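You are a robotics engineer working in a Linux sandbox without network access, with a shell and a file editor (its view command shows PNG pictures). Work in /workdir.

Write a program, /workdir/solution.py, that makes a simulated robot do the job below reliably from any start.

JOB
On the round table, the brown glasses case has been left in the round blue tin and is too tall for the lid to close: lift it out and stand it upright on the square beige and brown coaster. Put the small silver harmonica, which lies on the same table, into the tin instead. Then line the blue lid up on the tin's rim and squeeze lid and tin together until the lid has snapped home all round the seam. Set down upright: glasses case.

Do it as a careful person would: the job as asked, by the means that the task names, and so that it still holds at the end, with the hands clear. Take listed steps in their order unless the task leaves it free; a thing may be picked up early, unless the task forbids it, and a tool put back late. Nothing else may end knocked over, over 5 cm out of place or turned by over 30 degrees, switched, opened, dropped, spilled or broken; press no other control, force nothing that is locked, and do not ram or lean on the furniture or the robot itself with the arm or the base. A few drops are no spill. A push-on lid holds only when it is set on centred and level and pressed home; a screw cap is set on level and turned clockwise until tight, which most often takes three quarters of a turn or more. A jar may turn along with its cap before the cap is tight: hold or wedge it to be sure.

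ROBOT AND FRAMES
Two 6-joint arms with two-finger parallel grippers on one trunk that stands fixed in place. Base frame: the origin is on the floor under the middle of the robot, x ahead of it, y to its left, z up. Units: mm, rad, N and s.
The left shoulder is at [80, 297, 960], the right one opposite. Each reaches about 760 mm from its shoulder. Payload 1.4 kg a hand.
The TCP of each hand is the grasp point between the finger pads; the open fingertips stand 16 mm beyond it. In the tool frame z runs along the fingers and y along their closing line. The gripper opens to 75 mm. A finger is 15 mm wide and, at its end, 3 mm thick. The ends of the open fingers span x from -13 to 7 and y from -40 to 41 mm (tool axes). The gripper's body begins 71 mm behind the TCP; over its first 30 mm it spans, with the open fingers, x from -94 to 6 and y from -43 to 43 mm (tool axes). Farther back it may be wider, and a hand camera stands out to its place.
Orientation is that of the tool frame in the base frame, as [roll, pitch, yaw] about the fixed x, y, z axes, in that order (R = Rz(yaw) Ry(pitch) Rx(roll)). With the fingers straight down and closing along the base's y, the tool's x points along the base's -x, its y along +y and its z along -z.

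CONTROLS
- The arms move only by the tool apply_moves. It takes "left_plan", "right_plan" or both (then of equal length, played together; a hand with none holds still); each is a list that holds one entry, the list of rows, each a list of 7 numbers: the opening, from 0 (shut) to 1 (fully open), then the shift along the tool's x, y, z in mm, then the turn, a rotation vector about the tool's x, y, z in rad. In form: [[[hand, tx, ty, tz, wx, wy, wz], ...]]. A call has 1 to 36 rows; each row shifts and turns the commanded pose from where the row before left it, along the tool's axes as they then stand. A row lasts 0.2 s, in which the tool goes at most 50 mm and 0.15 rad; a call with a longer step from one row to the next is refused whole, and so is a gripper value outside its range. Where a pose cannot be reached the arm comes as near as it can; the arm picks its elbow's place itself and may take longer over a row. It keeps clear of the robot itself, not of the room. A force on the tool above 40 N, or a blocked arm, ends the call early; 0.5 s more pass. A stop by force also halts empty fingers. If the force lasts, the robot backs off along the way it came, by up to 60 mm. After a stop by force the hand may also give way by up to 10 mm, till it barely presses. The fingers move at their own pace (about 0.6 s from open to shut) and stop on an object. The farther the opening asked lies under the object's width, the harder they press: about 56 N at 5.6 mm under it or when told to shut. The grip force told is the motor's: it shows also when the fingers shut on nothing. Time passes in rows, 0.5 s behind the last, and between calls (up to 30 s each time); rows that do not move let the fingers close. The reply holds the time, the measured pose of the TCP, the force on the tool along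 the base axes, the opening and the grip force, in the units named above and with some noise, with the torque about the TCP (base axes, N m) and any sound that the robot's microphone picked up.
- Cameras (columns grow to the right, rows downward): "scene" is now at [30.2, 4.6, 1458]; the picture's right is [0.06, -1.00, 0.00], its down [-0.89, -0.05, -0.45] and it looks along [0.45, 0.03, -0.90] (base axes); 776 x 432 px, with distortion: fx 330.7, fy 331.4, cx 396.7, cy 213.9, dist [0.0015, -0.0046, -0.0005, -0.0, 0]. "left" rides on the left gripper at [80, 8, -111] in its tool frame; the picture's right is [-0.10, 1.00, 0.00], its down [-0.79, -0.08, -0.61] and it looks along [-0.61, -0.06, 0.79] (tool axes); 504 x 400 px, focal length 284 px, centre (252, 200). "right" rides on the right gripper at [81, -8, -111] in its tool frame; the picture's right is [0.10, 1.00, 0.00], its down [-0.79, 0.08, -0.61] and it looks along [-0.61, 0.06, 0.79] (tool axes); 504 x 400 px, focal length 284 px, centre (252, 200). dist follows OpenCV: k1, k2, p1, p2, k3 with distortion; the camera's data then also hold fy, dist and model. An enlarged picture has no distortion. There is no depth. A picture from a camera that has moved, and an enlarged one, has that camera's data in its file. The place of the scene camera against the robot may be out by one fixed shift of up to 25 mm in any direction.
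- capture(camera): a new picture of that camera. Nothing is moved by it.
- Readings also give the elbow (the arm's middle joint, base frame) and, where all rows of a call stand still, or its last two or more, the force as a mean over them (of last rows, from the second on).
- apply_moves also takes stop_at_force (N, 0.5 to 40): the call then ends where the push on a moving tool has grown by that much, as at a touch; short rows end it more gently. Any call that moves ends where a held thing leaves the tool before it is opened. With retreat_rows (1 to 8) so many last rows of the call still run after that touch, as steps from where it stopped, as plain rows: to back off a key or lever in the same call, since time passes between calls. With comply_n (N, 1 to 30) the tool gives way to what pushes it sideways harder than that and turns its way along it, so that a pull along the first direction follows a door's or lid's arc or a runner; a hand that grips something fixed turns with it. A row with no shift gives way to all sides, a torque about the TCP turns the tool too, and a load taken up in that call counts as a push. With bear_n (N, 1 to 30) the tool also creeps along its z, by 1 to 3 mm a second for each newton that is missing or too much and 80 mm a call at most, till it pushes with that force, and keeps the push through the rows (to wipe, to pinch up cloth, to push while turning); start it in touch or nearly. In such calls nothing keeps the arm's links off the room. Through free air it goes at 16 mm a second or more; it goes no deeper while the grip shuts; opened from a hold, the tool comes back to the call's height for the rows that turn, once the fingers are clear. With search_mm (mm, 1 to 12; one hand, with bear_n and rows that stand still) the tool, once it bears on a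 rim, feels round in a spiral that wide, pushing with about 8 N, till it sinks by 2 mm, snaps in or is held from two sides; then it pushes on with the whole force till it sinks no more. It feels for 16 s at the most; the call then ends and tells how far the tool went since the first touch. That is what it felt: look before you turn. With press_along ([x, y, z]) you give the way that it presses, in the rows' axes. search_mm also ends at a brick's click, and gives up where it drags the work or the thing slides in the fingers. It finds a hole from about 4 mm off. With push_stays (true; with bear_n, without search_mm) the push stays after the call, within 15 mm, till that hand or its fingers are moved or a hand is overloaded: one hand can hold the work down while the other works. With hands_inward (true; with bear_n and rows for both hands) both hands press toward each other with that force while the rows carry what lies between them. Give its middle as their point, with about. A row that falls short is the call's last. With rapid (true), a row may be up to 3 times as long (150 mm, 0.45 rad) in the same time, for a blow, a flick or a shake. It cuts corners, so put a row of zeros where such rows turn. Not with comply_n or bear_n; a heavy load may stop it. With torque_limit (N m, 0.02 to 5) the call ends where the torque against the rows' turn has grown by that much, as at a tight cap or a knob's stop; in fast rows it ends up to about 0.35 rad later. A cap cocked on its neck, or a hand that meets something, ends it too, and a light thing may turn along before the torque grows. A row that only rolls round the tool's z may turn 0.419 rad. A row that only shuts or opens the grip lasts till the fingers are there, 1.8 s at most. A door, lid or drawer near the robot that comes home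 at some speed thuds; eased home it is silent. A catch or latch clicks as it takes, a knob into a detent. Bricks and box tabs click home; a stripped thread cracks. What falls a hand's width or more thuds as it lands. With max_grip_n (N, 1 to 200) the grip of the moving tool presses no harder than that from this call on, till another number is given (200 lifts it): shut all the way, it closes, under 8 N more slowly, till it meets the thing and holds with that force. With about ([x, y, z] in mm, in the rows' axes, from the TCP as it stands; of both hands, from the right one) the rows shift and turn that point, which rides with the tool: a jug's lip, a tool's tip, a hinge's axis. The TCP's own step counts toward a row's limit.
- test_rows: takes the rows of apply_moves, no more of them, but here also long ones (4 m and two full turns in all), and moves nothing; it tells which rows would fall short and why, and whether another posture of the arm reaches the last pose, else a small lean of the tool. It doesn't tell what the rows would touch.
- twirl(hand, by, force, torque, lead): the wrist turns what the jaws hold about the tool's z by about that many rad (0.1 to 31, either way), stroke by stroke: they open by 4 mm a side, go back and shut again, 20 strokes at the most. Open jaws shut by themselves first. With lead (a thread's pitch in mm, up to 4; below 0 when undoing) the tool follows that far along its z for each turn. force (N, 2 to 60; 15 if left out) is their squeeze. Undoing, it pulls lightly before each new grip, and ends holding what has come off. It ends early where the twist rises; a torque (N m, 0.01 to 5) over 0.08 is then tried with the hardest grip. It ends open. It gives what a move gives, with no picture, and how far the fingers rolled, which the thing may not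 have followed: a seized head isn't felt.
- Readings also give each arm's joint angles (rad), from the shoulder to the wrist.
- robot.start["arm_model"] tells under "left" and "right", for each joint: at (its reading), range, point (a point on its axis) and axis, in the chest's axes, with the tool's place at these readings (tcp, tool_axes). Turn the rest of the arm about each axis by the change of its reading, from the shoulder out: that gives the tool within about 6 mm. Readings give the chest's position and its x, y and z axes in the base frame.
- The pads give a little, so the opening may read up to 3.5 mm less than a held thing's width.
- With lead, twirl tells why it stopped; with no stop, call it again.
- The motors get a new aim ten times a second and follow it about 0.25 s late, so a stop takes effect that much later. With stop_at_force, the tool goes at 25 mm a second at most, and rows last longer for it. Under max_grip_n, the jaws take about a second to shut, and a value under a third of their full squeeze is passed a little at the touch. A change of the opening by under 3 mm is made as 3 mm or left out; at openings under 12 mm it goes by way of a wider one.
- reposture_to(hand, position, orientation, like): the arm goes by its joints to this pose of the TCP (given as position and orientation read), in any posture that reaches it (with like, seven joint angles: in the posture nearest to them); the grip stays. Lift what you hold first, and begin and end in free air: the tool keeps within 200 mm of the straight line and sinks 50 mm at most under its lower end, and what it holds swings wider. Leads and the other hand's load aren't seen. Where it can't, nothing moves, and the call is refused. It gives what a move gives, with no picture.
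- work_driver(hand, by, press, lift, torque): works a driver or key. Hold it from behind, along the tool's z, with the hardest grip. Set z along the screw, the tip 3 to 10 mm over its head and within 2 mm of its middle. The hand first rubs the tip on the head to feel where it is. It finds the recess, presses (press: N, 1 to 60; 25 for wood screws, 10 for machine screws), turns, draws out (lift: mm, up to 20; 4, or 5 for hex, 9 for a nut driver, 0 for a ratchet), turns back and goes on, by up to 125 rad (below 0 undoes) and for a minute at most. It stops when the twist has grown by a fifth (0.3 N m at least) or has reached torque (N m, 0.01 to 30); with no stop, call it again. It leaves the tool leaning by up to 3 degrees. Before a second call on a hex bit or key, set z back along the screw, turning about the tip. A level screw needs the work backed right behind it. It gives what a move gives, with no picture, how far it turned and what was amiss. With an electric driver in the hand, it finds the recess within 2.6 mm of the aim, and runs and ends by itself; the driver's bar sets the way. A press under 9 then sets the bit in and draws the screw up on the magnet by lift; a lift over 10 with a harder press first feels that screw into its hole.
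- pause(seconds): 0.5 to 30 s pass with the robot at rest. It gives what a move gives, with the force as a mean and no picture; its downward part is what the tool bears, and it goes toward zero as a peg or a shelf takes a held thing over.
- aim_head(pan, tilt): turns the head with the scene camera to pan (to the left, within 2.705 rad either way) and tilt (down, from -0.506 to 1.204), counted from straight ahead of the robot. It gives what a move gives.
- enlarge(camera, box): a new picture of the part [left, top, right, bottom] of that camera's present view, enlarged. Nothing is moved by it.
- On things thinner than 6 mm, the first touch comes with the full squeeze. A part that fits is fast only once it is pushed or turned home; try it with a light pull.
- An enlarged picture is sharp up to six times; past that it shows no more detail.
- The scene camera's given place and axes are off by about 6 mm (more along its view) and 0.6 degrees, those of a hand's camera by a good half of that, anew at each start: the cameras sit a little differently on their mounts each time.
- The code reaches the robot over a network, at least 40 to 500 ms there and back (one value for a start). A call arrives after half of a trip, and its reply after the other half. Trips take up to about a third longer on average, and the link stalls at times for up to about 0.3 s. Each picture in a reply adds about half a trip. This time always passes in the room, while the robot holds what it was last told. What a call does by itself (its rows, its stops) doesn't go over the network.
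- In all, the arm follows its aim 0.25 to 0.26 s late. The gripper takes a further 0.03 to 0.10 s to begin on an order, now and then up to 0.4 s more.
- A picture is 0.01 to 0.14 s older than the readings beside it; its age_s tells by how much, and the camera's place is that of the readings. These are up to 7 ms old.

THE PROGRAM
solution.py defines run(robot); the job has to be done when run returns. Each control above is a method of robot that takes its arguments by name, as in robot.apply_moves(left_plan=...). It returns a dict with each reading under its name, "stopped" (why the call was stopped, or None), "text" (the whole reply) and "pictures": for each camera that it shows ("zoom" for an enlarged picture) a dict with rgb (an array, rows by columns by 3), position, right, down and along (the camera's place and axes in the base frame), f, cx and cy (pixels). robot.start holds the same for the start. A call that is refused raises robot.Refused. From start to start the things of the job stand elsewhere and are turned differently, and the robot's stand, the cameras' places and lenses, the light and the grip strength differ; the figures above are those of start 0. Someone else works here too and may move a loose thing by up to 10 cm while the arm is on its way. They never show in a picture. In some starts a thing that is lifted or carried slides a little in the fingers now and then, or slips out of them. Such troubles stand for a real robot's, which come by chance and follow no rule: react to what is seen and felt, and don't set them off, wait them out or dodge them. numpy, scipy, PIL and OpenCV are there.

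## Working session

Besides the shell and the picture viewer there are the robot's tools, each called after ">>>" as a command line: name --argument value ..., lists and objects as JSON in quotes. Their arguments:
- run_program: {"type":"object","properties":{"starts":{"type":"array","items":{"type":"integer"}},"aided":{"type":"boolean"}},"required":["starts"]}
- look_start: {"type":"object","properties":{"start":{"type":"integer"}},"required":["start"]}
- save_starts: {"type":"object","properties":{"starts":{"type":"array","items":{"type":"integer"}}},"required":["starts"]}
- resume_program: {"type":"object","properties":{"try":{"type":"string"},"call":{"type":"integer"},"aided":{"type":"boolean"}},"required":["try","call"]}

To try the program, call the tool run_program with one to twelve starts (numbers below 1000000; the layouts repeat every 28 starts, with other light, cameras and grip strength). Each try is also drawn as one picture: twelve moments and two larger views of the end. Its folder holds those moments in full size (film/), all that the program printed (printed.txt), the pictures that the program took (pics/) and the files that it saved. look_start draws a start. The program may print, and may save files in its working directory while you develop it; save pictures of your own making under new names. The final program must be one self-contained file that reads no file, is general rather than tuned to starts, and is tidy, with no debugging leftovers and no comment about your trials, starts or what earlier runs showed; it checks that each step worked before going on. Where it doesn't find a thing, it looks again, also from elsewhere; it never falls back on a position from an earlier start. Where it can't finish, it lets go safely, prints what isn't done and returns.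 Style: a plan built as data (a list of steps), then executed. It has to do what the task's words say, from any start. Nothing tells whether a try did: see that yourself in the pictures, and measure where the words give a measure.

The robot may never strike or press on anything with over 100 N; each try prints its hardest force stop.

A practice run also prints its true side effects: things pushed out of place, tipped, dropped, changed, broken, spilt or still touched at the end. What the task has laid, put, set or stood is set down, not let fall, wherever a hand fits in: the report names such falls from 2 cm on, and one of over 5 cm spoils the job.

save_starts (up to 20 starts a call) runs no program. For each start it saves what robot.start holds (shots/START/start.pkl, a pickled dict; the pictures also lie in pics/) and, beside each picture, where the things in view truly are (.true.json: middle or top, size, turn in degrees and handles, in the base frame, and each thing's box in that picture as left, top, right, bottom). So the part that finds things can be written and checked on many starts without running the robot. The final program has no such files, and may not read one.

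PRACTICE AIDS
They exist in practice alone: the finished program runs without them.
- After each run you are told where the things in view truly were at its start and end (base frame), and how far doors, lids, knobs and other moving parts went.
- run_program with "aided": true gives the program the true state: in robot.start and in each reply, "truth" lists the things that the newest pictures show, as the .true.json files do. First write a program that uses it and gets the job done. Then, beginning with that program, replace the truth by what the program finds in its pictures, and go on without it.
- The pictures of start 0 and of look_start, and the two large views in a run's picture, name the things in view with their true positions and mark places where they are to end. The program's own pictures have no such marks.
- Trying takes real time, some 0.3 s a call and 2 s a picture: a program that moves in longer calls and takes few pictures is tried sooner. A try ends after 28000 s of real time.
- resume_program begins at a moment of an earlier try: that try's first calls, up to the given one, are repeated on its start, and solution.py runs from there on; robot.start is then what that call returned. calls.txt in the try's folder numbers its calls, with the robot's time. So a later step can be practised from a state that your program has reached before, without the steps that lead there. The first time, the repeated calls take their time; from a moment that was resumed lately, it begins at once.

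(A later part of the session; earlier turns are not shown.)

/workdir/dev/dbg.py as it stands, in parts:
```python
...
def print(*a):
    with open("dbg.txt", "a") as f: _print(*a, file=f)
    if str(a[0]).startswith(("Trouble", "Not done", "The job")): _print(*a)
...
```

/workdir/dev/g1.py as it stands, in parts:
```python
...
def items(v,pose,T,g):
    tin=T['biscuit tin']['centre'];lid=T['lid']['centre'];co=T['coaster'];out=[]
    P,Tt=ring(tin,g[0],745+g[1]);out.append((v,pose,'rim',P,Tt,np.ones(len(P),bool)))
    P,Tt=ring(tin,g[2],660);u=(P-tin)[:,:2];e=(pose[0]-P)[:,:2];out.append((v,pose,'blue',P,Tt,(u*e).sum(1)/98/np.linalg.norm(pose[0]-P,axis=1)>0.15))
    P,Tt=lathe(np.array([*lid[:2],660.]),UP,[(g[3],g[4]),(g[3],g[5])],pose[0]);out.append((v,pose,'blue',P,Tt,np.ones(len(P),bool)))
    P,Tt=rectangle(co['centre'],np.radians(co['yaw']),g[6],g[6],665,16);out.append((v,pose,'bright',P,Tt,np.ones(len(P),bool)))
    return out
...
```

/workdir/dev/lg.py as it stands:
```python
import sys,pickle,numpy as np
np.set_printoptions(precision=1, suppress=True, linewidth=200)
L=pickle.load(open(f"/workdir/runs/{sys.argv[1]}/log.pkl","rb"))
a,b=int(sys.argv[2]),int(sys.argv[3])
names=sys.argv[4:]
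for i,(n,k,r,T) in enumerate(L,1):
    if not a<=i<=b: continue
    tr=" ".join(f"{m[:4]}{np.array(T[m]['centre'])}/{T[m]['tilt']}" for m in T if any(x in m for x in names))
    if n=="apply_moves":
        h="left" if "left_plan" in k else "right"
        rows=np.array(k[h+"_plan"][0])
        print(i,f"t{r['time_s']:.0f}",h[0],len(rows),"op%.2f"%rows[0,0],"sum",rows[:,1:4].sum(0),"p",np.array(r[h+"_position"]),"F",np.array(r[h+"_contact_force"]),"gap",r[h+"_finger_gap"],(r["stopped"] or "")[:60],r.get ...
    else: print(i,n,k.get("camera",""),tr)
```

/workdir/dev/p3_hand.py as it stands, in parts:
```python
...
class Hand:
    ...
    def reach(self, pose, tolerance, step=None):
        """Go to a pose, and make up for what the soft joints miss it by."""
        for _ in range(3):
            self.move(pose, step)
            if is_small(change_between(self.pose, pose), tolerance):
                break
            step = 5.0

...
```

View /workdir/pics/v.png

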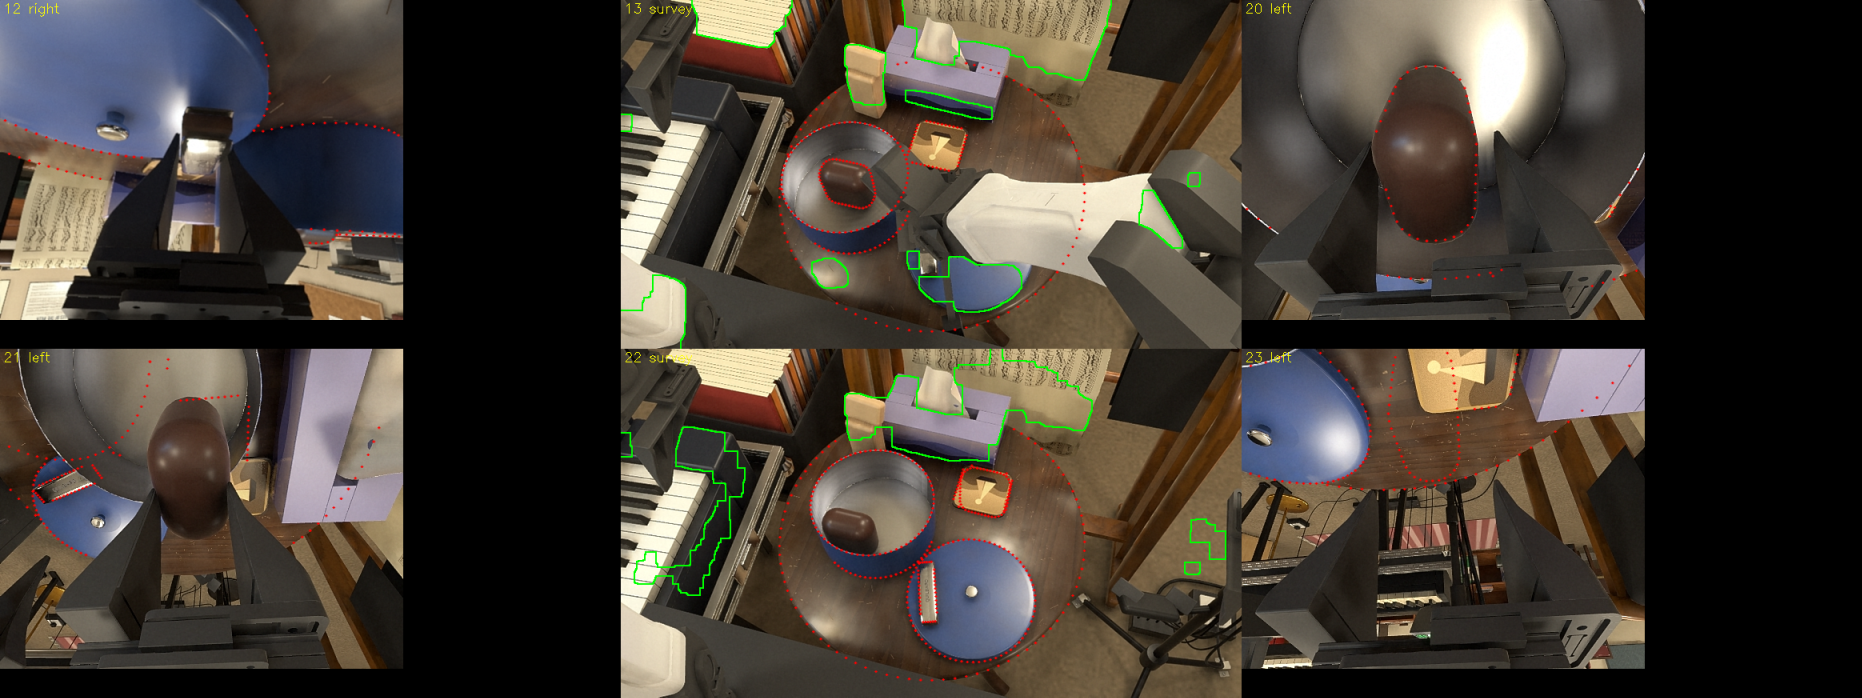

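>>> run_program --starts '[8,9,10,11,12,13,14,15]' --aided true

```text
start 8: the program ran to its end; ended at 235 s after 136 calls; force stops 0; side effects: none; picture: runs/014_start8/film.png
truly, at the start (base frame, mm): glasses case middle [480.0, 230.0, 709.0], turned 90.0 degrees; coaster middle [615.0, 120.0, 662.0], turned 90.0 degrees; harmonica middle [651.0, -31.0, 670.0], turned -152.0 degrees; biscuit tin top [480.0, 230.0, 664.0], turned 90.0 degrees; biscuit tin middle [480.0, 230.0, 702.0], turned 90.0 degrees; controller piano seventh f key middle [385.0, 521.0, 758.0], slid to -0.0 (shut 0.0, open 10.0); controller piano seventh e key middle [366.0, 521.0, 758.0], slid to -0.0 (shut 0.0, open 10.0); controller piano seventh d key middle [340.0, 519.0, 758.0], slid to -0.0 (shut 0.0, open 10.0); controller piano seventh g key middle [410.0, 524.0, 758.0], slid to -0.0 (shut 0.0, open 10.0); controller piano seventh c key middle [314.0, 516.0, 758.0], slid to -0.0 (shut 0.0, open 10.0); controller piano sixth b key middle [296.0, 514.0, 758.0], slid to -0.0 (shut 0.0, open 10.0); controller piano seventh a key middle [435.0, 526.0, 758.0], slid to -0.0 (shut 0.0, open 10.0); controller piano seventh d sharp key middle [351.0, 554.0, 770.0], slid to -0.0 (shut 0.0, open 10.0); controller piano sixth a key middle [270.0, 511.0, 758.0], slid to -0.0 (shut 0.0, open 10.0); controller piano seventh f sharp key middle [393.0, 557.0, 770.0], slid to -0.0 (shut 0.0, open 10.0); controller piano seventh b key middle [460.0, 528.0, 758.0], slid to -0.0 (shut 0.0, open 10.0)
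truly, at the end (base frame, mm): glasses case middle [618.0, 120.0, 710.0], turned 180.0 degrees; coaster middle [615.0, 120.0, 662.0], turned 90.0 degrees; biscuit tin middle [480.0, 230.0, 702.0], turned 90.0 degrees; controller piano sixth g key middle [245.0, 509.0, 758.0], slid to -0.0 (shut 0.0, open 10.0); controller piano sixth f key middle [220.0, 507.0, 758.0], slid to -0.0 (shut 0.0, open 10.0); controller piano sixth a key middle [270.0, 511.0, 758.0], slid to -0.0 (shut 0.0, open 10.0); controller piano sixth e key middle [201.0, 507.0, 758.0], slid to -0.0 (shut 0.0, open 10.0); controller piano sixth f sharp key middle [228.0, 543.0, 770.0], slid to -0.0 (shut 0.0, open 10.0); controller piano sixth g sharp key middle [255.0, 545.0, 770.0], slid to -0.0 (shut 0.0, open 10.0); controller piano sixth b key middle [296.0, 514.0, 758.0], slid to -0.0 (shut 0.0, open 10.0); controller piano sixth a sharp key middle [281.0, 548.0, 770.0], slid to -0.0 (shut 0.0, open 10.0); controller piano sixth d sharp key middle [186.0, 539.0, 770.0], slid to -0.0 (shut 0.0, open 10.0); controller piano sixth d key middle [176.0, 504.0, 758.0], slid to -0.0 (shut 0.0, open 10.0); controller piano seventh c key middle [314.0, 516.0, 758.0], slid to -0.0 (shut 0.0, open 10.0); controller piano sixth c sharp key middle [159.0, 537.0, 770.0], slid to -0.0 (shut 0.0, open 10.0); controller piano seventh c sharp key middle [323.0, 551.0, 770.0], slid to -0.0 (shut 0.0, open 10.0)
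truly, parts that move: controller piano seventh f key slides from 0 (shut) to 10 (open) mm: -0 at the start, -0 to -0 on the way, -0 at the end; controller piano seventh e key slides from 0 (shut) to 10 (open) mm: -0 at the start, -0 to -0 on the way, -0 at the end; controller piano seventh d key slides from 0 (shut) to 10 (open) mm: -0 at the start, -0 to -0 on the way, -0 at the end; controller piano seventh g key slides from 0 (shut) to 10 (open) mm: -0 at the start, -0 to -0 on the way, -0 at the end; controller piano seventh c key slides from 0 (shut) to 10 (open) mm: -0 at the start, -0 to -0 on the way, -0 at the end; controller piano sixth b key slides from 0 (shut) to 10 (open) mm: -0 at the start, -0 to -0 on the way, -0 at the end; controller piano seventh a key slides from 0 (shut) to 10 (open) mm: -0 at the start, -0 to -0 on the way, -0 at the end; controller piano seventh d sharp key slides from 0 (shut) to 10 (open) mm: -0 at the start, -0 to -0 on the way, -0 at the end
The job is done.

start 9: the program ran to its end; ended at 214 s after 135 calls; force stops 0; side effects: none; picture: runs/014_start9/film.png
truly, at the start (base frame, mm): glasses case middle [430.0, 230.0, 709.0], turned 90.0 degrees; coaster middle [565.0, 120.0, 662.0], turned 90.0 degrees; harmonica middle [534.0, -59.0, 670.0], turned 75.0 degrees; biscuit tin top [430.0, 230.0, 664.0], turned 90.0 degrees; biscuit tin middle [430.0, 230.0, 702.0], turned 90.0 degrees; lid middle [390.0, 20.0, 677.0], turned 90.0 degrees; controller piano seventh d key middle [290.0, 519.0, 758.0], slid to -0.0 (shut 0.0, open 10.0); controller piano seventh e key middle [315.0, 521.0, 758.0], slid to -0.0 (shut 0.0, open 10.0); controller piano seventh c key middle [264.0, 517.0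, 758.0], slid to -0.0 (shut 0.0, open 10.0); controller piano seventh f key middle [335.0, 521.0, 758.0], slid to -0.0 (shut 0.0, open 10.0); controller piano sixth b key middle [245.0, 514.0, 758.0], slid to -0.0 (shut 0.0, open 10.0); controller piano seventh g key middle [360.0, 524.0, 758.0], slid to -0.0 (shut 0.0, open 10.0); controller piano sixth a key middle [220.0, 512.0, 758.0], slid to -0.0 (shut 0.0, open 10.0); controller piano seventh a key middle [385.0, 526.0, 758.0], slid to -0.0 (shut 0.0, open 10.0); controller piano sixth g key middle [195.0, 509.0, 758.0], slid to -0.0 (shut 0.0, open 10.0); controller piano seventh b key middle [410.0, 528.0, 758.0], slid to -0.0 (shut 0.0, open 10.0)
truly, at the end (base frame, mm): glasses case middle [565.0, 121.0, 710.0], turned 180.0 degrees; coaster middle [565.0, 120.0, 662.0], turned 90.0 degrees; biscuit tin middle [430.0, 230.0, 702.0], turned 90.0 degrees; controller piano sixth b key middle [245.0, 514.0, 758.0], slid to -0.0 (shut 0.0, open 10.0); controller piano sixth a key middle [220.0, 512.0, 758.0], slid to -0.0 (shut 0.0, open 10.0); controller piano seventh c key middle [264.0, 517.0, 758.0], slid to -0.0 (shut 0.0, open 10.0); controller piano sixth a sharp key middle [231.0, 548.0, 770.0], slid to -0.0 (shut 0.0, open 10.0); controller piano sixth g key middle [195.0, 509.0, 758.0], slid to -0.0 (shut 0.0, open 10.0); controller piano sixth g sharp key middle [205.0, 545.0, 770.0], slid to -0.0 (shut 0.0, open 10.0); controller piano seventh c sharp key middle [273.0, 551.0, 770.0], slid to -0.0 (shut 0.0, open 10.0); controller piano seventh d key middle [290.0, 519.0, 758.0], slid to -0.0 (shut 0.0, open 10.0); controller piano sixth f sharp key middle [178.0, 543.0, 770.0], slid to -0.0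 (shut 0.0, open 10.0); controller piano sixth f key middle [170.0, 507.0, 758.0], slid to -0.0 (shut 0.0, open 10.0); controller piano seventh d sharp key middle [301.0, 554.0, 770.0], slid to -0.0 (shut 0.0, open 10.0); controller piano seventh e key middle [315.0, 521.0, 758.0], slid to -0.0 (shut 0.0, open 10.0); controller piano sixth e key middle [151.0, 507.0, 758.0], slid to -0.0 (shut 0.0, open 10.0)
truly, parts that move: controller piano seventh d key slides from 0 (shut) to 10 (open) mm: -0 at the start, -0 to -0 on the way, -0 at the end; controller piano seventh e key slides from 0 (shut) to 10 (open) mm: -0 at the start, -0 to -0 on the way, -0 at the end; controller piano seventh c key slides from 0 (shut) to 10 (open) mm: -0 at the start, -0 to -0 on the way, -0 at the end; controller piano seventh f key slides from 0 (shut) to 10 (open) mm: -0 at the start, -0 to -0 on the way, -0 at the end; controller piano sixth b key slides from 0 (shut) to 10 (open) mm: -0 at the start, -0 to -0 on the way, -0 at the end; controller piano seventh g key slides from 0 (shut) to 10 (open) mm: -0 at the start, -0 to -0 on the way, -0 at the end; controller piano sixth a key slides from 0 (shut) to 10 (open) mm: -0 at the start, -0 to -0 on the way, -0 at the end; controller piano seventh a key slides from 0 (shut) to 10 (open) mm: -0 at the start, -0 to -0 on the way, -0 at the end
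The job is done.

start 10: the program ran to its end; ended at 224 s after 138 calls; force stops 0; side effects: none; picture: runs/014_start10/film.png
truly, at the start (base frame, mm): glasses case middle [430.0, 230.0, 709.0], turned 90.0 degrees; coaster middle [565.0, 120.0, 662.0], turned 90.0 degrees; harmonica middle [549.0, -35.0, 670.0], turned -70.0 degrees; biscuit tin top [430.0, 230.0, 664.0], turned 90.0 degrees; biscuit tin middle [430.0, 230.0, 702.0], turned 90.0 degrees; lid middle [390.0, 20.0, 677.0], turned 90.0 degrees; controller piano seventh d key middle [290.0, 519.0, 758.0], slid to -0.0 (shut 0.0, open 10.0); controller piano seventh c key middle [264.0, 516.0, 758.0], slid to -0.0 (shut 0.0, open 10.0); controller piano seventh e key middle [316.0, 521.0, 758.0], slid to -0.0 (shut 0.0, open 10.0); controller piano sixth b key middle [246.0, 514.0, 758.0], slid to -0.0 (shut 0.0, open 10.0); controller piano seventh f key middle [335.0, 521.0, 758.0], slid to -0.0 (shut 0.0, open 10.0); controller piano sixth a key middle [220.0, 511.0, 758.0], slid to -0.0 (shut 0.0, open 10.0); controller piano seventh g key middle [360.0, 524.0, 758.0], slid to -0.0 (shut 0.0, open 10.0); controller piano seventh a key middle [385.0, 526.0, 758.0], slid to -0.0 (shut 0.0, open 10.0); controller piano sixth f key middle [170.0, 507.0, 758.0], slid to -0.0 (shut 0.0, open 10.0); controller piano seventh b key middle [410.0, 528.0, 758.0], slid to -0.0 (shut 0.0, open 10.0)
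truly, at the end (base frame, mm): glasses case middle [565.0, 119.0, 710.0], turned -180.0 degrees; coaster middle [565.0, 120.0, 662.0], turned 90.0 degrees; biscuit tin middle [430.0, 230.0, 702.0], turned 90.0 degrees; controller piano sixth b key middle [246.0, 514.0, 758.0], slid to -0.0 (shut 0.0, open 10.0); controller piano sixth a key middle [220.0, 511.0, 758.0], slid to -0.0 (shut 0.0, open 10.0); controller piano seventh c key middle [264.0, 516.0, 758.0], slid to -0.0 (shut 0.0, open 10.0); controller piano sixth a sharp key middle [231.0, 548.0, 770.0], slid to -0.0 (shut 0.0, open 10.0); controller piano sixth g key middle [195.0, 509.0, 758.0], slid to -0.0 (shut 0.0, open 10.0); controller piano seventh d key middle [290.0, 519.0, 758.0], slid to -0.0 (shut 0.0, open 10.0); controller piano sixth g sharp key middle [205.0, 545.0, 770.0], slid to -0.0 (shut 0.0, open 10.0); controller piano seventh c sharp key middle [273.0, 551.0, 770.0], slid to -0.0 (shut 0.0, open 10.0); controller piano sixth f key middle [170.0, 507.0, 758.0], slid to -0.0 (shut 0.0, open 10.0); controller piano sixth f sharp key middle [178.0, 543.0, 770.0], slid to -0.0 (shut 0.0, open 10.0); controller piano seventh e key middle [316.0, 521.0, 758.0], slid to -0.0 (shut 0.0, open 10.0); controller piano seventh d sharp key middle [301.0, 554.0, 770.0], slid to -0.0 (shut 0.0, open 10.0); controller piano seventh f key middle [335.0, 521.0, 758.0], slid to -0.0 (shut 0.0, open 10.0)
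truly, parts that move: controller piano seventh d key slides from 0 (shut) to 10 (open) mm: -0 at the start, -0 to -0 on the way, -0 at the end; controller piano seventh c key slides from 0 (shut) to 10 (open) mm: -0 at the start, -0 to -0 on the way, -0 at the end; controller piano seventh e key slides from 0 (shut) to 10 (open) mm: -0 at the start, -0 to -0 on the way, -0 at the end; controller piano sixth b key slides from 0 (shut) to 10 (open) mm: -0 at the start, -0 to -0 on the way, -0 at the end; controller piano seventh f key slides from 0 (shut) to 10 (open) mm: -0 at the start, -0 to -0 on the way, -0 at the end; controller piano sixth a key slides from 0 (shut) to 10 (open) mm: -0 at the start, -0 to -0 on the way, -0 at the end; controller piano seventh g key slides from 0 (shut) to 10 (open) mm: -0 at the start, -0 to -0 on the way, -0 at the end; controller piano seventh a key slides from 0 (shut) to 10 (open) mm: -0 at the start, -0 to -0 on the way, -0 at the end
The job is done.

start 11: the program ran to its end; ended at 312 s after 201 calls; force stops 0; side effects: none; picture: runs/014_start11/film.png
truly, at the start (base frame, mm): glasses case middle [380.0, 280.0, 709.0], turned 90.0 degrees; coaster middle [515.0, 170.0, 662.0], turned 90.0 degrees; harmonica middle [588.0, -6.0, 670.0], turned 157.0 degrees; biscuit tin top [380.0, 280.0, 664.0], turned 90.0 degrees; biscuit tin middle [380.0, 280.0, 702.0], turned 90.0 degrees; lid middle [340.0, 70.0, 677.0], turned 90.0 degrees; controller piano seventh a key middle [335.0, 576.0, 758.0], slid to -0.0 (shut 0.0, open 10.0); controller piano seventh b key middle [360.0, 578.0, 758.0], slid to -0.0 (shut 0.0, open 10.0); controller piano seventh g key middle [310.0, 574.0, 758.0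], slid to -0.0 (shut 0.0, open 10.0); stand magnifier middle [570.0, 310.0, 733.0], turned 82.0 degrees; controller piano seventh f key middle [285.0, 571.0, 758.0], slid to -0.0 (shut 0.0, open 10.0); controller piano seventh e key middle [266.0, 571.0, 758.0], slid to -0.0 (shut 0.0, open 10.0); controller piano eighth c key middle [380.0, 589.0, 758.0], slid to -0.0 (shut 0.0, open 10.0); controller piano seventh a sharp key middle [346.0, 612.0, 770.0], slid to -0.0 (shut 0.0, open 10.0); controller piano seventh g sharp key middle [319.0, 610.0, 770.0], slid to -0.0 (shut 0.0, open 10.0); controller piano seventh f sharp key middle [293.0, 607.0, 770.0], slid to -0.0 (shut 0.0, open 10.0)
truly, at the end (base frame, mm): glasses case middle [513.0, 171.0, 710.0], turned 90.0 degrees; coaster middle [515.0, 170.0, 662.0], turned 90.0 degrees; biscuit tin middle [380.0, 280.0, 702.0], turned 90.0 degrees; mixer gain knob middle [425.0, -413.0, 896.0], turned to 108.0 degrees (shut 0.0, open 270.0); mixer keys plug middle [488.0, -381.0, 938.0], turned 60.0 degrees; mixer spare plug middle [470.0, -407.0, 945.0], turned 60.0 degrees; controller piano seventh d key middle [240.0, 569.0, 758.0], slid to -0.0 (shut 0.0, open 10.0); controller piano seventh c key middle [214.0, 566.0, 758.0], slid to -0.0 (shut 0.0, open 10.0); controller piano seventh e key middle [266.0, 571.0, 758.0], slid to -0.0 (shut 0.0, open 10.0); controller piano sixth b key middle [196.0, 564.0, 758.0], slid to -0.0 (shut 0.0, open 10.0); controller piano seventh f key middle [285.0, 571.0, 758.0], slid to -0.0 (shut 0.0, open 10.0); mixer mic plug middle [455.0, -433.0, 945.0], turned 60.0 degrees; controller piano sixth a key middle [170.0, 561.0, 758.0], slid to -0.0 (shut 0.0, open 10.0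); controller piano seventh g key middle [310.0, 574.0, 758.0], slid to -0.0 (shut 0.0, open 10.0); controller piano seventh c sharp key middle [223.0, 601.0, 770.0], slid to -0.0 (shut 0.0, open 10.0); controller piano seventh d sharp key middle [251.0, 604.0, 770.0], slid to -0.0 (shut 0.0, open 10.0)
truly, parts that move: controller piano seventh a key slides from 0 (shut) to 10 (open) mm: -0 at the start, -0 to -0 on the way, -0 at the end; controller piano seventh b key slides from 0 (shut) to 10 (open) mm: -0 at the start, -0 to -0 on the way, -0 at the end; controller piano seventh g key slides from 0 (shut) to 10 (open) mm: -0 at the start, -0 to -0 on the way, -0 at the end; controller piano seventh f key slides from 0 (shut) to 10 (open) mm: -0 at the start, -0 to -0 on the way, -0 at the end; controller piano seventh e key slides from 0 (shut) to 10 (open) mm: -0 at the start, -0 to -0 on the way, -0 at the end; controller piano eighth c key slides from 0 (shut) to 10 (open) mm: -0 at the start, -0 to -0 on the way, -0 at the end; controller piano seventh a sharp key slides from 0 (shut) to 10 (open) mm: -0 at the start, -0 to -0 on the way, -0 at the end; controller piano seventh g sharp key slides from 0 (shut) to 10 (open) mm: -0 at the start, -0 to -0 on the way, -0 at the end
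Trouble: the harmonica is not where it was
Trouble: the case is not where it was
The job is done.

start 12: the program ran to its end; ended at 236 s after 136 calls; force stops 0; side effects: none; picture: runs/014_start12/film.png
truly, at the start (base frame, mm): glasses case middle [480.0, 230.0, 709.0], turned 90.0 degrees; coaster middle [615.0, 120.0, 662.0], turned 90.0 degrees; harmonica middle [590.0, -28.0, 670.0], turned -86.0 degrees; biscuit tin top [480.0, 230.0, 664.0], turned 90.0 degrees; biscuit tin middle [480.0, 230.0, 702.0], turned 90.0 degrees; lid middle [440.0, 20.0, 677.0], turned 90.0 degrees; controller piano sixth b key middle [295.0, 514.0, 758.0], slid to -0.0 (shut 0.0, open 10.0); controller piano sixth a key middle [270.0, 512.0, 758.0], slid to -0.0 (shut 0.0, open 10.0); controller piano seventh c key middle [314.0, 517.0, 758.0], slid to -0.0 (shut 0.0, open 10.0); controller piano sixth g key middle [245.0, 509.0, 758.0], slid to -0.0 (shut 0.0, open 10.0); controller piano seventh d key middle [340.0, 519.0, 758.0], slid to -0.0 (shut 0.0, open 10.0); controller piano sixth f key middle [220.0, 507.0, 758.0], slid to -0.0 (shut 0.0, open 10.0); controller piano seventh e key middle [365.0, 521.0, 758.0], slid to -0.0 (shut 0.0, open 10.0); controller piano sixth e key middle [201.0, 507.0, 758.0], slid to -0.0 (shut 0.0, open 10.0); controller piano seventh f key middle [385.0, 521.0, 758.0], slid to -0.0 (shut 0.0, open 10.0); controller piano sixth a sharp key middle [281.0, 548.0, 770.0], slid to -0.0 (shut 0.0, open 10.0)
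truly, at the end (base frame, mm): glasses case middle [614.0, 121.0, 710.0], turned -179.0 degrees; coaster middle [615.0, 120.0, 662.0], turned 90.0 degrees; biscuit tin middle [480.0, 230.0, 702.0], turned 90.0 degrees; controller piano sixth g key middle [245.0, 509.0, 758.0], slid to -0.0 (shut 0.0, open 10.0); controller piano sixth f key middle [220.0, 507.0, 758.0], slid to -0.0 (shut 0.0, open 10.0); controller piano sixth a key middle [270.0, 512.0, 758.0], slid to -0.0 (shut 0.0, open 10.0); controller piano sixth f sharp key middle [228.0, 543.0, 770.0], slid to -0.0 (shut 0.0, open 10.0); controller piano sixth g sharp key middle [255.0, 545.0, 770.0], slid to -0.0 (shut 0.0, open 10.0); controller piano sixth e key middle [201.0, 507.0, 758.0], slid to -0.0 (shut 0.0, open 10.0); controller piano sixth b key middle [295.0, 514.0, 758.0], slid to -0.0 (shut 0.0, open 10.0); controller piano sixth a sharp key middle [281.0, 548.0, 770.0], slid to -0.0 (shut 0.0, open 10.0); controller piano sixth d sharp key middle [186.0, 539.0, 770.0], slid to -0.0 (shut 0.0, open 10.0); controller piano sixth d key middle [175.0, 505.0, 758.0], slid to -0.0 (shut 0.0, open 10.0); controller piano seventh c key middle [314.0, 517.0, 758.0], slid to -0.0 (shut 0.0, open 10.0); controller piano seventh c sharp key middle [323.0, 552.0, 770.0], slid to -0.0 (shut 0.0, open 10.0); controller piano seventh d key middle [340.0, 519.0, 758.0], slid to -0.0 (shut 0.0, open 10.0)
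truly, parts that move: controller piano sixth b key slides from 0 (shut) to 10 (open) mm: -0 at the start, -0 to -0 on the way, -0 at the end; controller piano sixth a key slides from 0 (shut) to 10 (open) mm: -0 at the start, -0 to -0 on the way, -0 at the end; controller piano seventh c key slides from 0 (shut) to 10 (open) mm: -0 at the start, -0 to -0 on the way, -0 at the end; controller piano sixth g key slides from 0 (shut) to 10 (open) mm: -0 at the start, -0 to -0 on the way, -0 at the end; controller piano seventh d key slides from 0 (shut) to 10 (open) mm: -0 at the start, -0 to -0 on the way, -0 at the end; controller piano sixth f key slides from 0 (shut) to 10 (open) mm: -0 at the start, -0 to -0 on the way, -0 at the end; controller piano seventh e key slides from 0 (shut) to 10 (open) mm: -0 at the start, -0 to -0 on the way, -0 at the end; controller piano sixth e key slides from 0 (shut) to 10 (open) mm: -0 at the start, -0 to -0 on the way, -0 at the end
The job is done.

start 13: the program ran to its end; ended at 192 s after 134 calls; force stops 0; side effects: none; picture: runs/014_start13/film.png
truly, at the start (base frame, mm): glasses case middle [480.0, 230.0, 709.0], turned 90.0 degrees; coaster middle [615.0, 120.0, 662.0], turned 90.0 degrees; harmonica middle [609.0, -67.0, 670.0], turned -9.0 degrees; biscuit tin top [480.0, 230.0, 664.0], turned 90.0 degrees; biscuit tin middle [480.0, 230.0, 702.0], turned 90.0 degrees; controller piano seventh e key middle [365.0, 521.0, 758.0], slid to -0.0 (shut 0.0, open 10.0); controller piano seventh f key middle [385.0, 521.0, 758.0], slid to -0.0 (shut 0.0, open 10.0); controller piano seventh d key middle [340.0, 519.0, 758.0], slid to -0.0 (shut 0.0, open 10.0); controller piano seventh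 c key middle [314.0, 517.0, 758.0], slid to -0.0 (shut 0.0, open 10.0); controller piano seventh g key middle [410.0, 524.0, 758.0], slid to -0.0 (shut 0.0, open 10.0); controller piano sixth b key middle [295.0, 514.0, 758.0], slid to -0.0 (shut 0.0, open 10.0); controller piano seventh a key middle [435.0, 526.0, 758.0], slid to -0.0 (shut 0.0, open 10.0); controller piano sixth a key middle [270.0, 512.0, 758.0], slid to -0.0 (shut 0.0, open 10.0); controller piano seventh d sharp key middle [351.0, 554.0, 770.0], slid to -0.0 (shut 0.0, open 10.0); controller piano seventh b key middle [460.0, 528.0, 758.0], slid to -0.0 (shut 0.0, open 10.0); controller piano seventh c sharp key middle [323.0, 552.0, 770.0], slid to -0.0 (shut 0.0, open 10.0)
truly, at the end (base frame, mm): glasses case middle [615.0, 121.0, 710.0], turned 180.0 degrees; coaster middle [615.0, 120.0, 662.0], turned 90.0 degrees; biscuit tin middle [480.0, 230.0, 702.0], turned 90.0 degrees; controller piano sixth g key middle [245.0, 509.0, 758.0], slid to -0.0 (shut 0.0, open 10.0); controller piano sixth f key middle [220.0, 507.0, 758.0], slid to -0.0 (shut 0.0, open 10.0); controller piano sixth a key middle [270.0, 512.0, 758.0], slid to -0.0 (shut 0.0, open 10.0); controller piano sixth e key middle [201.0, 507.0, 758.0], slid to -0.0 (shut 0.0, open 10.0); controller piano sixth f sharp key middle [228.0, 543.0, 770.0], slid to -0.0 (shut 0.0, open 10.0); controller piano sixth g sharp key middle [255.0, 545.0, 770.0], slid to -0.0 (shut 0.0, open 10.0); controller piano sixth b key middle [295.0, 514.0, 758.0], slid to -0.0 (shut 0.0, open 10.0); controller piano sixth a sharp key middle [281.0, 548.0, 770.0], slid to -0.0 (shut 0.0, open 10.0); controller piano sixth d sharp key middle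 [186.0, 539.0, 770.0], slid to -0.0 (shut 0.0, open 10.0); controller piano sixth d key middle [175.0, 505.0, 758.0], slid to -0.0 (shut 0.0, open 10.0); controller piano seventh c key middle [314.0, 517.0, 758.0], slid to -0.0 (shut 0.0, open 10.0); controller piano sixth c sharp key middle [159.0, 537.0, 770.0], slid to -0.0 (shut 0.0, open 10.0); controller piano seventh c sharp key middle [323.0, 552.0, 770.0], slid to -0.0 (shut 0.0, open 10.0)
truly, parts that move: controller piano seventh e key slides from 0 (shut) to 10 (open) mm: -0 at the start, -0 to -0 on the way, -0 at the end; controller piano seventh f key slides from 0 (shut) to 10 (open) mm: -0 at the start, -0 to -0 on the way, -0 at the end; controller piano seventh d key slides from 0 (shut) to 10 (open) mm: -0 at the start, -0 to -0 on the way, -0 at the end; controller piano seventh c key slides from 0 (shut) to 10 (open) mm: -0 at the start, -0 to -0 on the way, -0 at the end; controller piano seventh g key slides from 0 (shut) to 10 (open) mm: -0 at the start, -0 to -0 on the way, -0 at the end; controller piano sixth b key slides from 0 (shut) to 10 (open) mm: -0 at the start, -0 to -0 on the way, -0 at the end; controller piano seventh a key slides from 0 (shut) to 10 (open) mm: -0 at the start, -0 to -0 on the way, -0 at the end; controller piano sixth a key slides from 0 (shut) to 10 (open) mm: -0 at the start, -0 to -0 on the way, -0 at the end
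The job is done.

start 14: the program ran to its end; ended at 213 s after 155 calls; force stops 0; side effects: none; picture: runs/014_start14/film.png
truly, at the start (base frame, mm): glasses case middle [380.0, 230.0, 709.0], turned 90.0 degrees; coaster middle [515.0, 120.0, 662.0], turned 90.0 degrees; harmonica middle [535.0, -25.0, 670.0], turned 69.0 degrees; biscuit tin top [380.0, 230.0, 664.0], turned 90.0 degrees; biscuit tin middle [380.0, 230.0, 702.0], turned 90.0 degrees; lid middle [340.0, 20.0, 677.0], turned 90.0 degrees; controller piano seventh f key middle [285.0, 521.0, 758.0], slid to -0.0 (shut 0.0, open 10.0); controller piano seventh e key middle [265.0, 521.0, 758.0], slid to -0.0 (shut 0.0, open 10.0); controller piano seventh g key middle [310.0, 524.0, 758.0], slid to -0.0 (shut 0.0, open 10.0); controller piano seventh d key middle [240.0, 519.0, 758.0], slid to -0.0 (shut 0.0, open 10.0); controller piano seventh a key middle [335.0, 526.0, 758.0], slid to -0.0 (shut 0.0, open 10.0); controller piano seventh c key middle [214.0, 517.0, 758.0], slid to -0.0 (shut 0.0, open 10.0); controller piano sixth b key middle [195.0, 514.0, 758.0], slid to -0.0 (shut 0.0, open 10.0); controller piano seventh b key middle [360.0, 528.0, 758.0], slid to -0.0 (shut 0.0, open 10.0); controller piano sixth a key middle [170.0, 512.0, 758.0], slid to -0.0 (shut 0.0, open 10.0); controller piano seventh d sharp key middle [251.0, 554.0, 770.0], slid to -0.0 (shut 0.0, open 10.0)
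truly, at the end (base frame, mm): glasses case middle [515.0, 120.0, 710.0], turned 90.0 degrees; coaster middle [515.0, 120.0, 662.0], turned 90.0 degrees; biscuit tin middle [380.0, 230.0, 702.0], turned 90.0 degrees; controller piano seventh d key middle [240.0, 519.0, 758.0], slid to -0.0 (shut 0.0, open 10.0); controller piano seventh c key middle [214.0, 517.0, 758.0], slid to -0.0 (shut 0.0, open 10.0); controller piano seventh e key middle [265.0, 521.0, 758.0], slid to -0.0 (shut 0.0, open 10.0); controller piano sixth b key middle [195.0, 514.0, 758.0], slid to -0.0 (shut 0.0, open 10.0); controller piano seventh f key middle [285.0, 521.0, 758.0], slid to -0.0 (shut 0.0, open 10.0); controller piano seventh c sharp key middle [223.0, 551.0, 770.0], slid to -0.0 (shut 0.0, open 10.0); controller piano seventh d sharp key middle [251.0, 554.0, 770.0], slid to -0.0 (shut 0.0, open 10.0); controller piano sixth a key middle [170.0, 512.0, 758.0], slid to -0.0 (shut 0.0, open 10.0); controller piano seventh g key middle [310.0, 524.0, 758.0], slid to -0.0 (shut 0.0, open 10.0); controller piano sixth a sharp key middle [181.0, 548.0, 770.0], slid to -0.0 (shut 0.0, open 10.0); controller piano seventh f sharp key middle [293.0, 558.0, 770.0], slid to -0.0 (shut 0.0, open 10.0); mixer keys level knob middle [448.0, -423.0, 896.0], turned to 162.0 degrees (shut 0.0, open 270.0); controller piano sixth g sharp key middle [155.0, 545.0, 770.0], slid to -0.0 (shut 0.0, open 10.0)
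truly, parts that move: controller piano seventh f key slides from 0 (shut) to 10 (open) mm: -0 at the start, -0 to -0 on the way, -0 at the end; controller piano seventh e key slides from 0 (shut) to 10 (open) mm: -0 at the start, -0 to -0 on the way, -0 at the end; controller piano seventh g key slides from 0 (shut) to 10 (open) mm: -0 at the start, -0 to -0 on the way, -0 at the end; controller piano seventh d key slides from 0 (shut) to 10 (open) mm: -0 at the start, -0 to -0 on the way, -0 at the end; controller piano seventh a key slides from 0 (shut) to 10 (open) mm: -0 at the start, -0 to -0 on the way, -0 at the end; controller piano seventh c key slides from 0 (shut) to 10 (open) mm: -0 at the start, -0 to -0 on the way, -0 at the end; controller piano sixth b key slides from 0 (shut) to 10 (open) mm: -0 at the start, -0 to -0 on the way, -0 at the end; controller piano seventh b key slides from 0 (shut) to 10 (open) mm: -0 at the start, -0 to -0 on the way, -0 at the end
The job is done.

start 15: the program ran to its end; ended at 241 s after 155 calls; force stops 0; side effects: none; picture: runs/014_start15/film.png
truly, at the start (base frame, mm): glasses case middle [430.0, 230.0, 709.0], turned 90.0 degrees; coaster middle [565.0, 120.0, 662.0], turned 90.0 degrees; harmonica middle [580.0, -68.0, 670.0], turned 76.0 degrees; biscuit tin top [430.0, 230.0, 664.0], turned 90.0 degrees; biscuit tin middle [430.0, 230.0, 702.0], turned 90.0 degrees; lid middle [390.0, 20.0, 677.0], turned 90.0 degrees; controller piano seventh d key middle [290.0, 519.0, 758.0], slid to -0.0 (shut 0.0, open 10.0); controller piano seventh e key middle [315.0, 521.0, 758.0], slid to -0.0 (shut 0.0, open 10.0); controller piano seventh c key middle [264.0, 517.0,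 758.0], slid to -0.0 (shut 0.0, open 10.0); controller piano seventh f key middle [335.0, 521.0, 758.0], slid to -0.0 (shut 0.0, open 10.0); controller piano sixth b key middle [245.0, 514.0, 758.0], slid to -0.0 (shut 0.0, open 10.0); controller piano seventh g key middle [360.0, 524.0, 758.0], slid to -0.0 (shut 0.0, open 10.0); controller piano sixth a key middle [220.0, 512.0, 758.0], slid to -0.0 (shut 0.0, open 10.0); controller piano seventh a key middle [385.0, 526.0, 758.0], slid to -0.0 (shut 0.0, open 10.0); controller piano sixth g key middle [195.0, 509.0, 758.0], slid to -0.0 (shut 0.0, open 10.0); controller piano seventh b key middle [410.0, 528.0, 758.0], slid to -0.0 (shut 0.0, open 10.0)
truly, at the end (base frame, mm): glasses case middle [564.0, 121.0, 710.0], turned 179.0 degrees; coaster middle [565.0, 120.0, 662.0], turned 90.0 degrees; biscuit tin middle [430.0, 230.0, 702.0], turned 90.0 degrees; controller piano sixth b key middle [245.0, 514.0, 758.0], slid to -0.0 (shut 0.0, open 10.0); controller piano sixth a key middle [220.0, 512.0, 758.0], slid to -0.0 (shut 0.0, open 10.0); controller piano seventh c key middle [264.0, 517.0, 758.0], slid to -0.0 (shut 0.0, open 10.0); controller piano sixth a sharp key middle [231.0, 548.0, 770.0], slid to -0.0 (shut 0.0, open 10.0); controller piano sixth g key middle [195.0, 509.0, 758.0], slid to -0.0 (shut 0.0, open 10.0); controller piano seventh d key middle [290.0, 519.0, 758.0], slid to -0.0 (shut 0.0, open 10.0); controller piano sixth g sharp key middle [205.0, 545.0, 770.0], slid to -0.0 (shut 0.0, open 10.0); controller piano seventh c sharp key middle [273.0, 551.0, 770.0], slid to -0.0 (shut 0.0, open 10.0); controller piano sixth f key middle [170.0, 507.0, 758.0], slid to -0.0 (shut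 0.0, open 10.0); controller piano sixth f sharp key middle [178.0, 543.0, 770.0], slid to -0.0 (shut 0.0, open 10.0); controller piano seventh e key middle [315.0, 521.0, 758.0], slid to -0.0 (shut 0.0, open 10.0); controller piano seventh d sharp key middle [301.0, 554.0, 770.0], slid to -0.0 (shut 0.0, open 10.0); controller piano seventh f key middle [335.0, 521.0, 758.0], slid to -0.0 (shut 0.0, open 10.0)
truly, parts that move: controller piano seventh d key slides from 0 (shut) to 10 (open) mm: -0 at the start, -0 to -0 on the way, -0 at the end; controller piano seventh e key slides from 0 (shut) to 10 (open) mm: -0 at the start, -0 to -0 on the way, -0 at the end; controller piano seventh c key slides from 0 (shut) to 10 (open) mm: -0 at the start, -0 to -0 on the way, -0 at the end; controller piano seventh f key slides from 0 (shut) to 10 (open) mm: -0 at the start, -0 to -0 on the way, -0 at the end; controller piano sixth b key slides from 0 (shut) to 10 (open) mm: -0 at the start, -0 to -0 on the way, -0 at the end; controller piano seventh g key slides from 0 (shut) to 10 (open) mm: -0 at the start, -0 to -0 on the way, -0 at the end; controller piano sixth a key slides from 0 (shut) to 10 (open) mm: -0 at the start, -0 to -0 on the way, -0 at the end; controller piano seventh a key slides from 0 (shut) to 10 (open) mm: -0 at the start, -0 to -0 on the way, -0 at the end
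Trouble: the harmonica slipped out of the fingers
The job is done.
```

```bash
cd /workdir/dev
cat > slide.py <<'E'
import sys,glob,pickle,numpy as np
from scipy.spatial.transform import Rotation as R
np.set_printoptions(precision=0, suppress=True, linewidth=200)
W={"glasses case":43.5,"harmonica":27.4,"lid":20}
for run in sys.argv[1:]:
  for d in sorted(glob.glob(f"/workdir/runs/{int(run):03d}_start*"), key=lambda s:int(s.split('start')[1])):
    L=pickle.load(open(d+"/log.pkl","rb")); out=[]; held=None; prevT=None
    for i,(n,k,r,T) in enumerate(L,1):
        if prevT and n in("apply_moves",):
            for m in ("glasses case","harmonica","lid","coaster","biscuit tin"):
                if m in T and m in prevT and (not held or held[0]!=m) and np.linalg.norm(np.array(T[m]["centre"])-prevT[m]["centre"])>6:
                    out.append(f"c{i} MOVED {m[:4]} {np.array(T[m]['centre'])-prevT[m]['centre']}")
        prevT=T
        if n!="apply_moves": continue
        h="left" if "left_plan" in k else "right"
        if any("out of reach" in x for x in r): out.append(f"c{i} SHORT "+[v for x,v in r.items() if "out of reach" in x][0][:70])
        if r.get("heard") and r["heard"]!="snap": out.append(f"c{i} HEARD {r['heard']}")
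        op=k[h+"_plan"][0][0][0]; gap=r[h+"_finger_gap"]
        A=R.from_euler("xyz",r[h+"_orientation"]).as_matrix(); p=np.array(r[h+"_position"])
        if op==0:
            m=held[0] if held else min(W,key=lambda m:abs(W[m]-gap))
            if m not in T: continue
            loc=A.T@(np.array(T[m]["centre"])-p)
            if not held: held=[m,loc,T[m]["tilt"],i,T[m]["centre"][2]]
            else:
                dl=loc-held[1]
                if gap<5: out.append(f"c{i}(+{i-held[3]}) LOST {m[:4]} at {np.array(T[m]['centre'])} tilt {T[m]['tilt']} {r['stopped'][:20]}"); held=None; continue
                if np.linalg.norm(dl)>6 or (m!="lid" and abs(T[m]["tilt"]-held[2])>3): out.append(f"c{i}(+{i-held[3]}) slid {m[:4]} {dl} tilt {T[m]['tilt']} h{T[m]['centre'][2]-held[4]:.0f}")
                held[1]=loc; held[2]=T[m]["tilt"]
        else: held=None
    print(d.split("/")[-1],*out,sep="\n    ")
E
python3 slide.py 12 13 14
```

```text
012_start0
    c29(+2) slid harm [-8. -7.  3.] tilt 2 h63
012_start1
    c13 SHORT row 14 (row 14: joint 4 at its end (1 is at the shoulder); short by 5.
    c78(+2) slid harm [ 0. -5. -2.] tilt 0 h105
013_start2
    c21 MOVED harm [-68.  27.   0.]
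    c42 SHORT row 5 (row 5: the arm would meet the robot's body; short by 8.0 mm and
    c43 SHORT row 5 (row 5: the arm would meet the robot's body; short by 3.0 mm and
    c44 SHORT row 7 (row 7: the arm would meet the robot's body; short by 3.0 mm and
    c56 SHORT row 3 (row 3: the arm would meet the robot's body; short by 12.0 mm an
    c73(+1) LOST glas at [380. 277. 709.] tilt 0 stopped in row 7 (le
    c77 SHORT row 2 (row 2: the arm would meet the robot's body; short by 8.0 mm and
    c94(+1) slid glas [ 0. -3. 40.] tilt 1 h80
    c95 MOVED coas [ 29. -76.   0.]
    c95 MOVED bisc [ 80. -54.   0.]
    c95(+2) slid glas [ 5. -0.  0.] tilt 5 h81
    c97(+4) slid glas [-6.  1. -0.] tilt 7 h73
    c98 MOVED bisc [-29.  26.   0.]
    c98(+5) slid glas [ 0.  1. -3.] tilt 0 h0
    c100(+7) slid glas [ 1. -3.  6.] tilt 1 h0
013_start3
013_start4
    c17 SHORT row 14 (row 14: joint 4 at its end (1 is at the shoulder); short by 3.
    c29(+2) slid harm [ 2. -6. -0.] tilt 2 h99
    c109(+2) slid lid [ 4.  2. -5.] tilt 8 h141
013_start5
    c26 SHORT row 5 (row 5: the arm is stretched; short by 6.0 mm and 0.0 rad)
    c28 SHORT row 14 (row 14: the arm is stretched; short by 4.0 mm and 0.017 rad)
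    c51(+3) slid harm [3. 3. 1.] tilt 17 h82
    c53(+5) slid harm [1. 0. 1.] tilt 12 h46
    c106(+2) slid harm [ 2. -4. -1.] tilt 1 h100
013_start6
    c16 SHORT row 14 (row 14: joint 4 at its end (1 is at the shoulder); short by 7.
    c96(+2) slid harm [ 5. -7. -2.] tilt 3 h101
    c123(+2) slid lid [-1. -6. -1.] tilt 6 h133
013_start7
    c30(+3) slid harm [-4. -7.  4.] tilt 2 h67
    c81(+2) slid harm [ 0. -2. -2.] tilt 1 h104
014_start8
    c16 SHORT row 13 (row 13: joint 4 at its end (1 is at the shoulder); short by 10
    c33(+3) slid harm [-8. -4.  4.] tilt 2 h66
    c58(+2) slid glas [3. 7. 2.] tilt 2 h122
    c83(+2) slid harm [ 5. -9. -3.] tilt 4 h99
    c108(+2) slid lid [-0. -6.  0.] tilt 6 h131
014_start9
    c108(+2) slid lid [ 3.  6. -5.] tilt 8 h140
014_start10
    c33(+3) slid harm [-7.  3.  6.] tilt 3 h112
    c86(+2) slid harm [ 2. -5. -3.] tilt 1 h105
    c112(+2) slid lid [-1. -8. -2.] tilt 7 h134
014_start11
    c21 MOVED harm [-22.  57.   1.]
    c40(+2) slid harm [-10.   9.   1.] tilt 3 h68
    c42 SHORT row 3 (row 3: the arm would meet the robot's body; short by 4.0 mm and
    c62 SHORT row 6 (row 6: the arm would meet the robot's body; short by 12.0 mm an
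    c63 SHORT row 1 (row 1: the arm would meet the robot's body; short by 4.0 mm and
    c64 SHORT row 5 (row 5: the arm would meet the robot's body; short by 3.0 mm and
    c65 SHORT row 1 (row 1: the arm would meet the robot's body; short by 3.0 mm and
    c66 SHORT row 1 (row 1: the arm would meet the robot's body; short by 3.0 mm and
    c149(+2) slid harm [  5. -10.  -3.] tilt 3 h99
    c175(+2) slid lid [ -6. -11.  -2.] tilt 6 h133
014_start12
    c31 MOVED harm [11. 11.  3.]
    c34(+3) slid harm [ -7. -20.   6.] tilt 2 h94
    c57(+2) slid glas [-1.  6.  3.] tilt 1 h122
    c110(+3) slid lid [ 1. -6. -2.] tilt 3 h132
014_start13
    c13 SHORT row 14 (row 14: joint 4 at its end (1 is at the shoulder); short by 5.
014_start14
    c30(+3) slid harm [ -9. -17.   4.] tilt 3 h94
    c32 SHORT row 4 (row 4: the arm would meet the robot's body; short by 5.0 mm and
    c33 SHORT row 5 (row 5: the arm would meet the robot's body; short by 3.0 mm and
    c36 SHORT row 2 (row 2: the arm would meet the robot's body; short by 3.0 mm and
    c37 SHORT row 5 (row 5: the arm would meet the robot's body; short by 3.0 mm and
    c40 SHORT row 3 (row 3: the arm would meet the robot's body; short by 6.0 mm and
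    c41 SHORT row 7 (row 7: the arm would meet the robot's body; short by 4.0 mm and
    c47 SHORT row 4 (row 4: the arm would meet the robot's body; short by 13.0 mm an
    c48 SHORT row 2 (row 2: the arm would meet the robot's body; short by 9.0 mm and
    c49 SHORT row 6 (row 6: the arm would meet the robot's body; short by 3.0 mm and
    c50 SHORT row 1 (row 1: the arm would meet the robot's body; short by 3.0 mm and
    c51 SHORT row 2 (row 2: the arm would meet the robot's body; short by 8.0 mm and
014_start15
    c29(+2) slid harm [ -2. -11.   8.] tilt 3 h97
    c57(+2) slid glas [-1. 12.  5.] tilt 1 h113
    c84(+1) LOST harm at [364.  78. 688.] tilt 4 stopped in row 6 (le
    c101(+2) slid harm [ 6. -6. -3.] tilt 3 h112
    c129(+2) slid lid [-4. -6. -3.] tilt 7 h135
```

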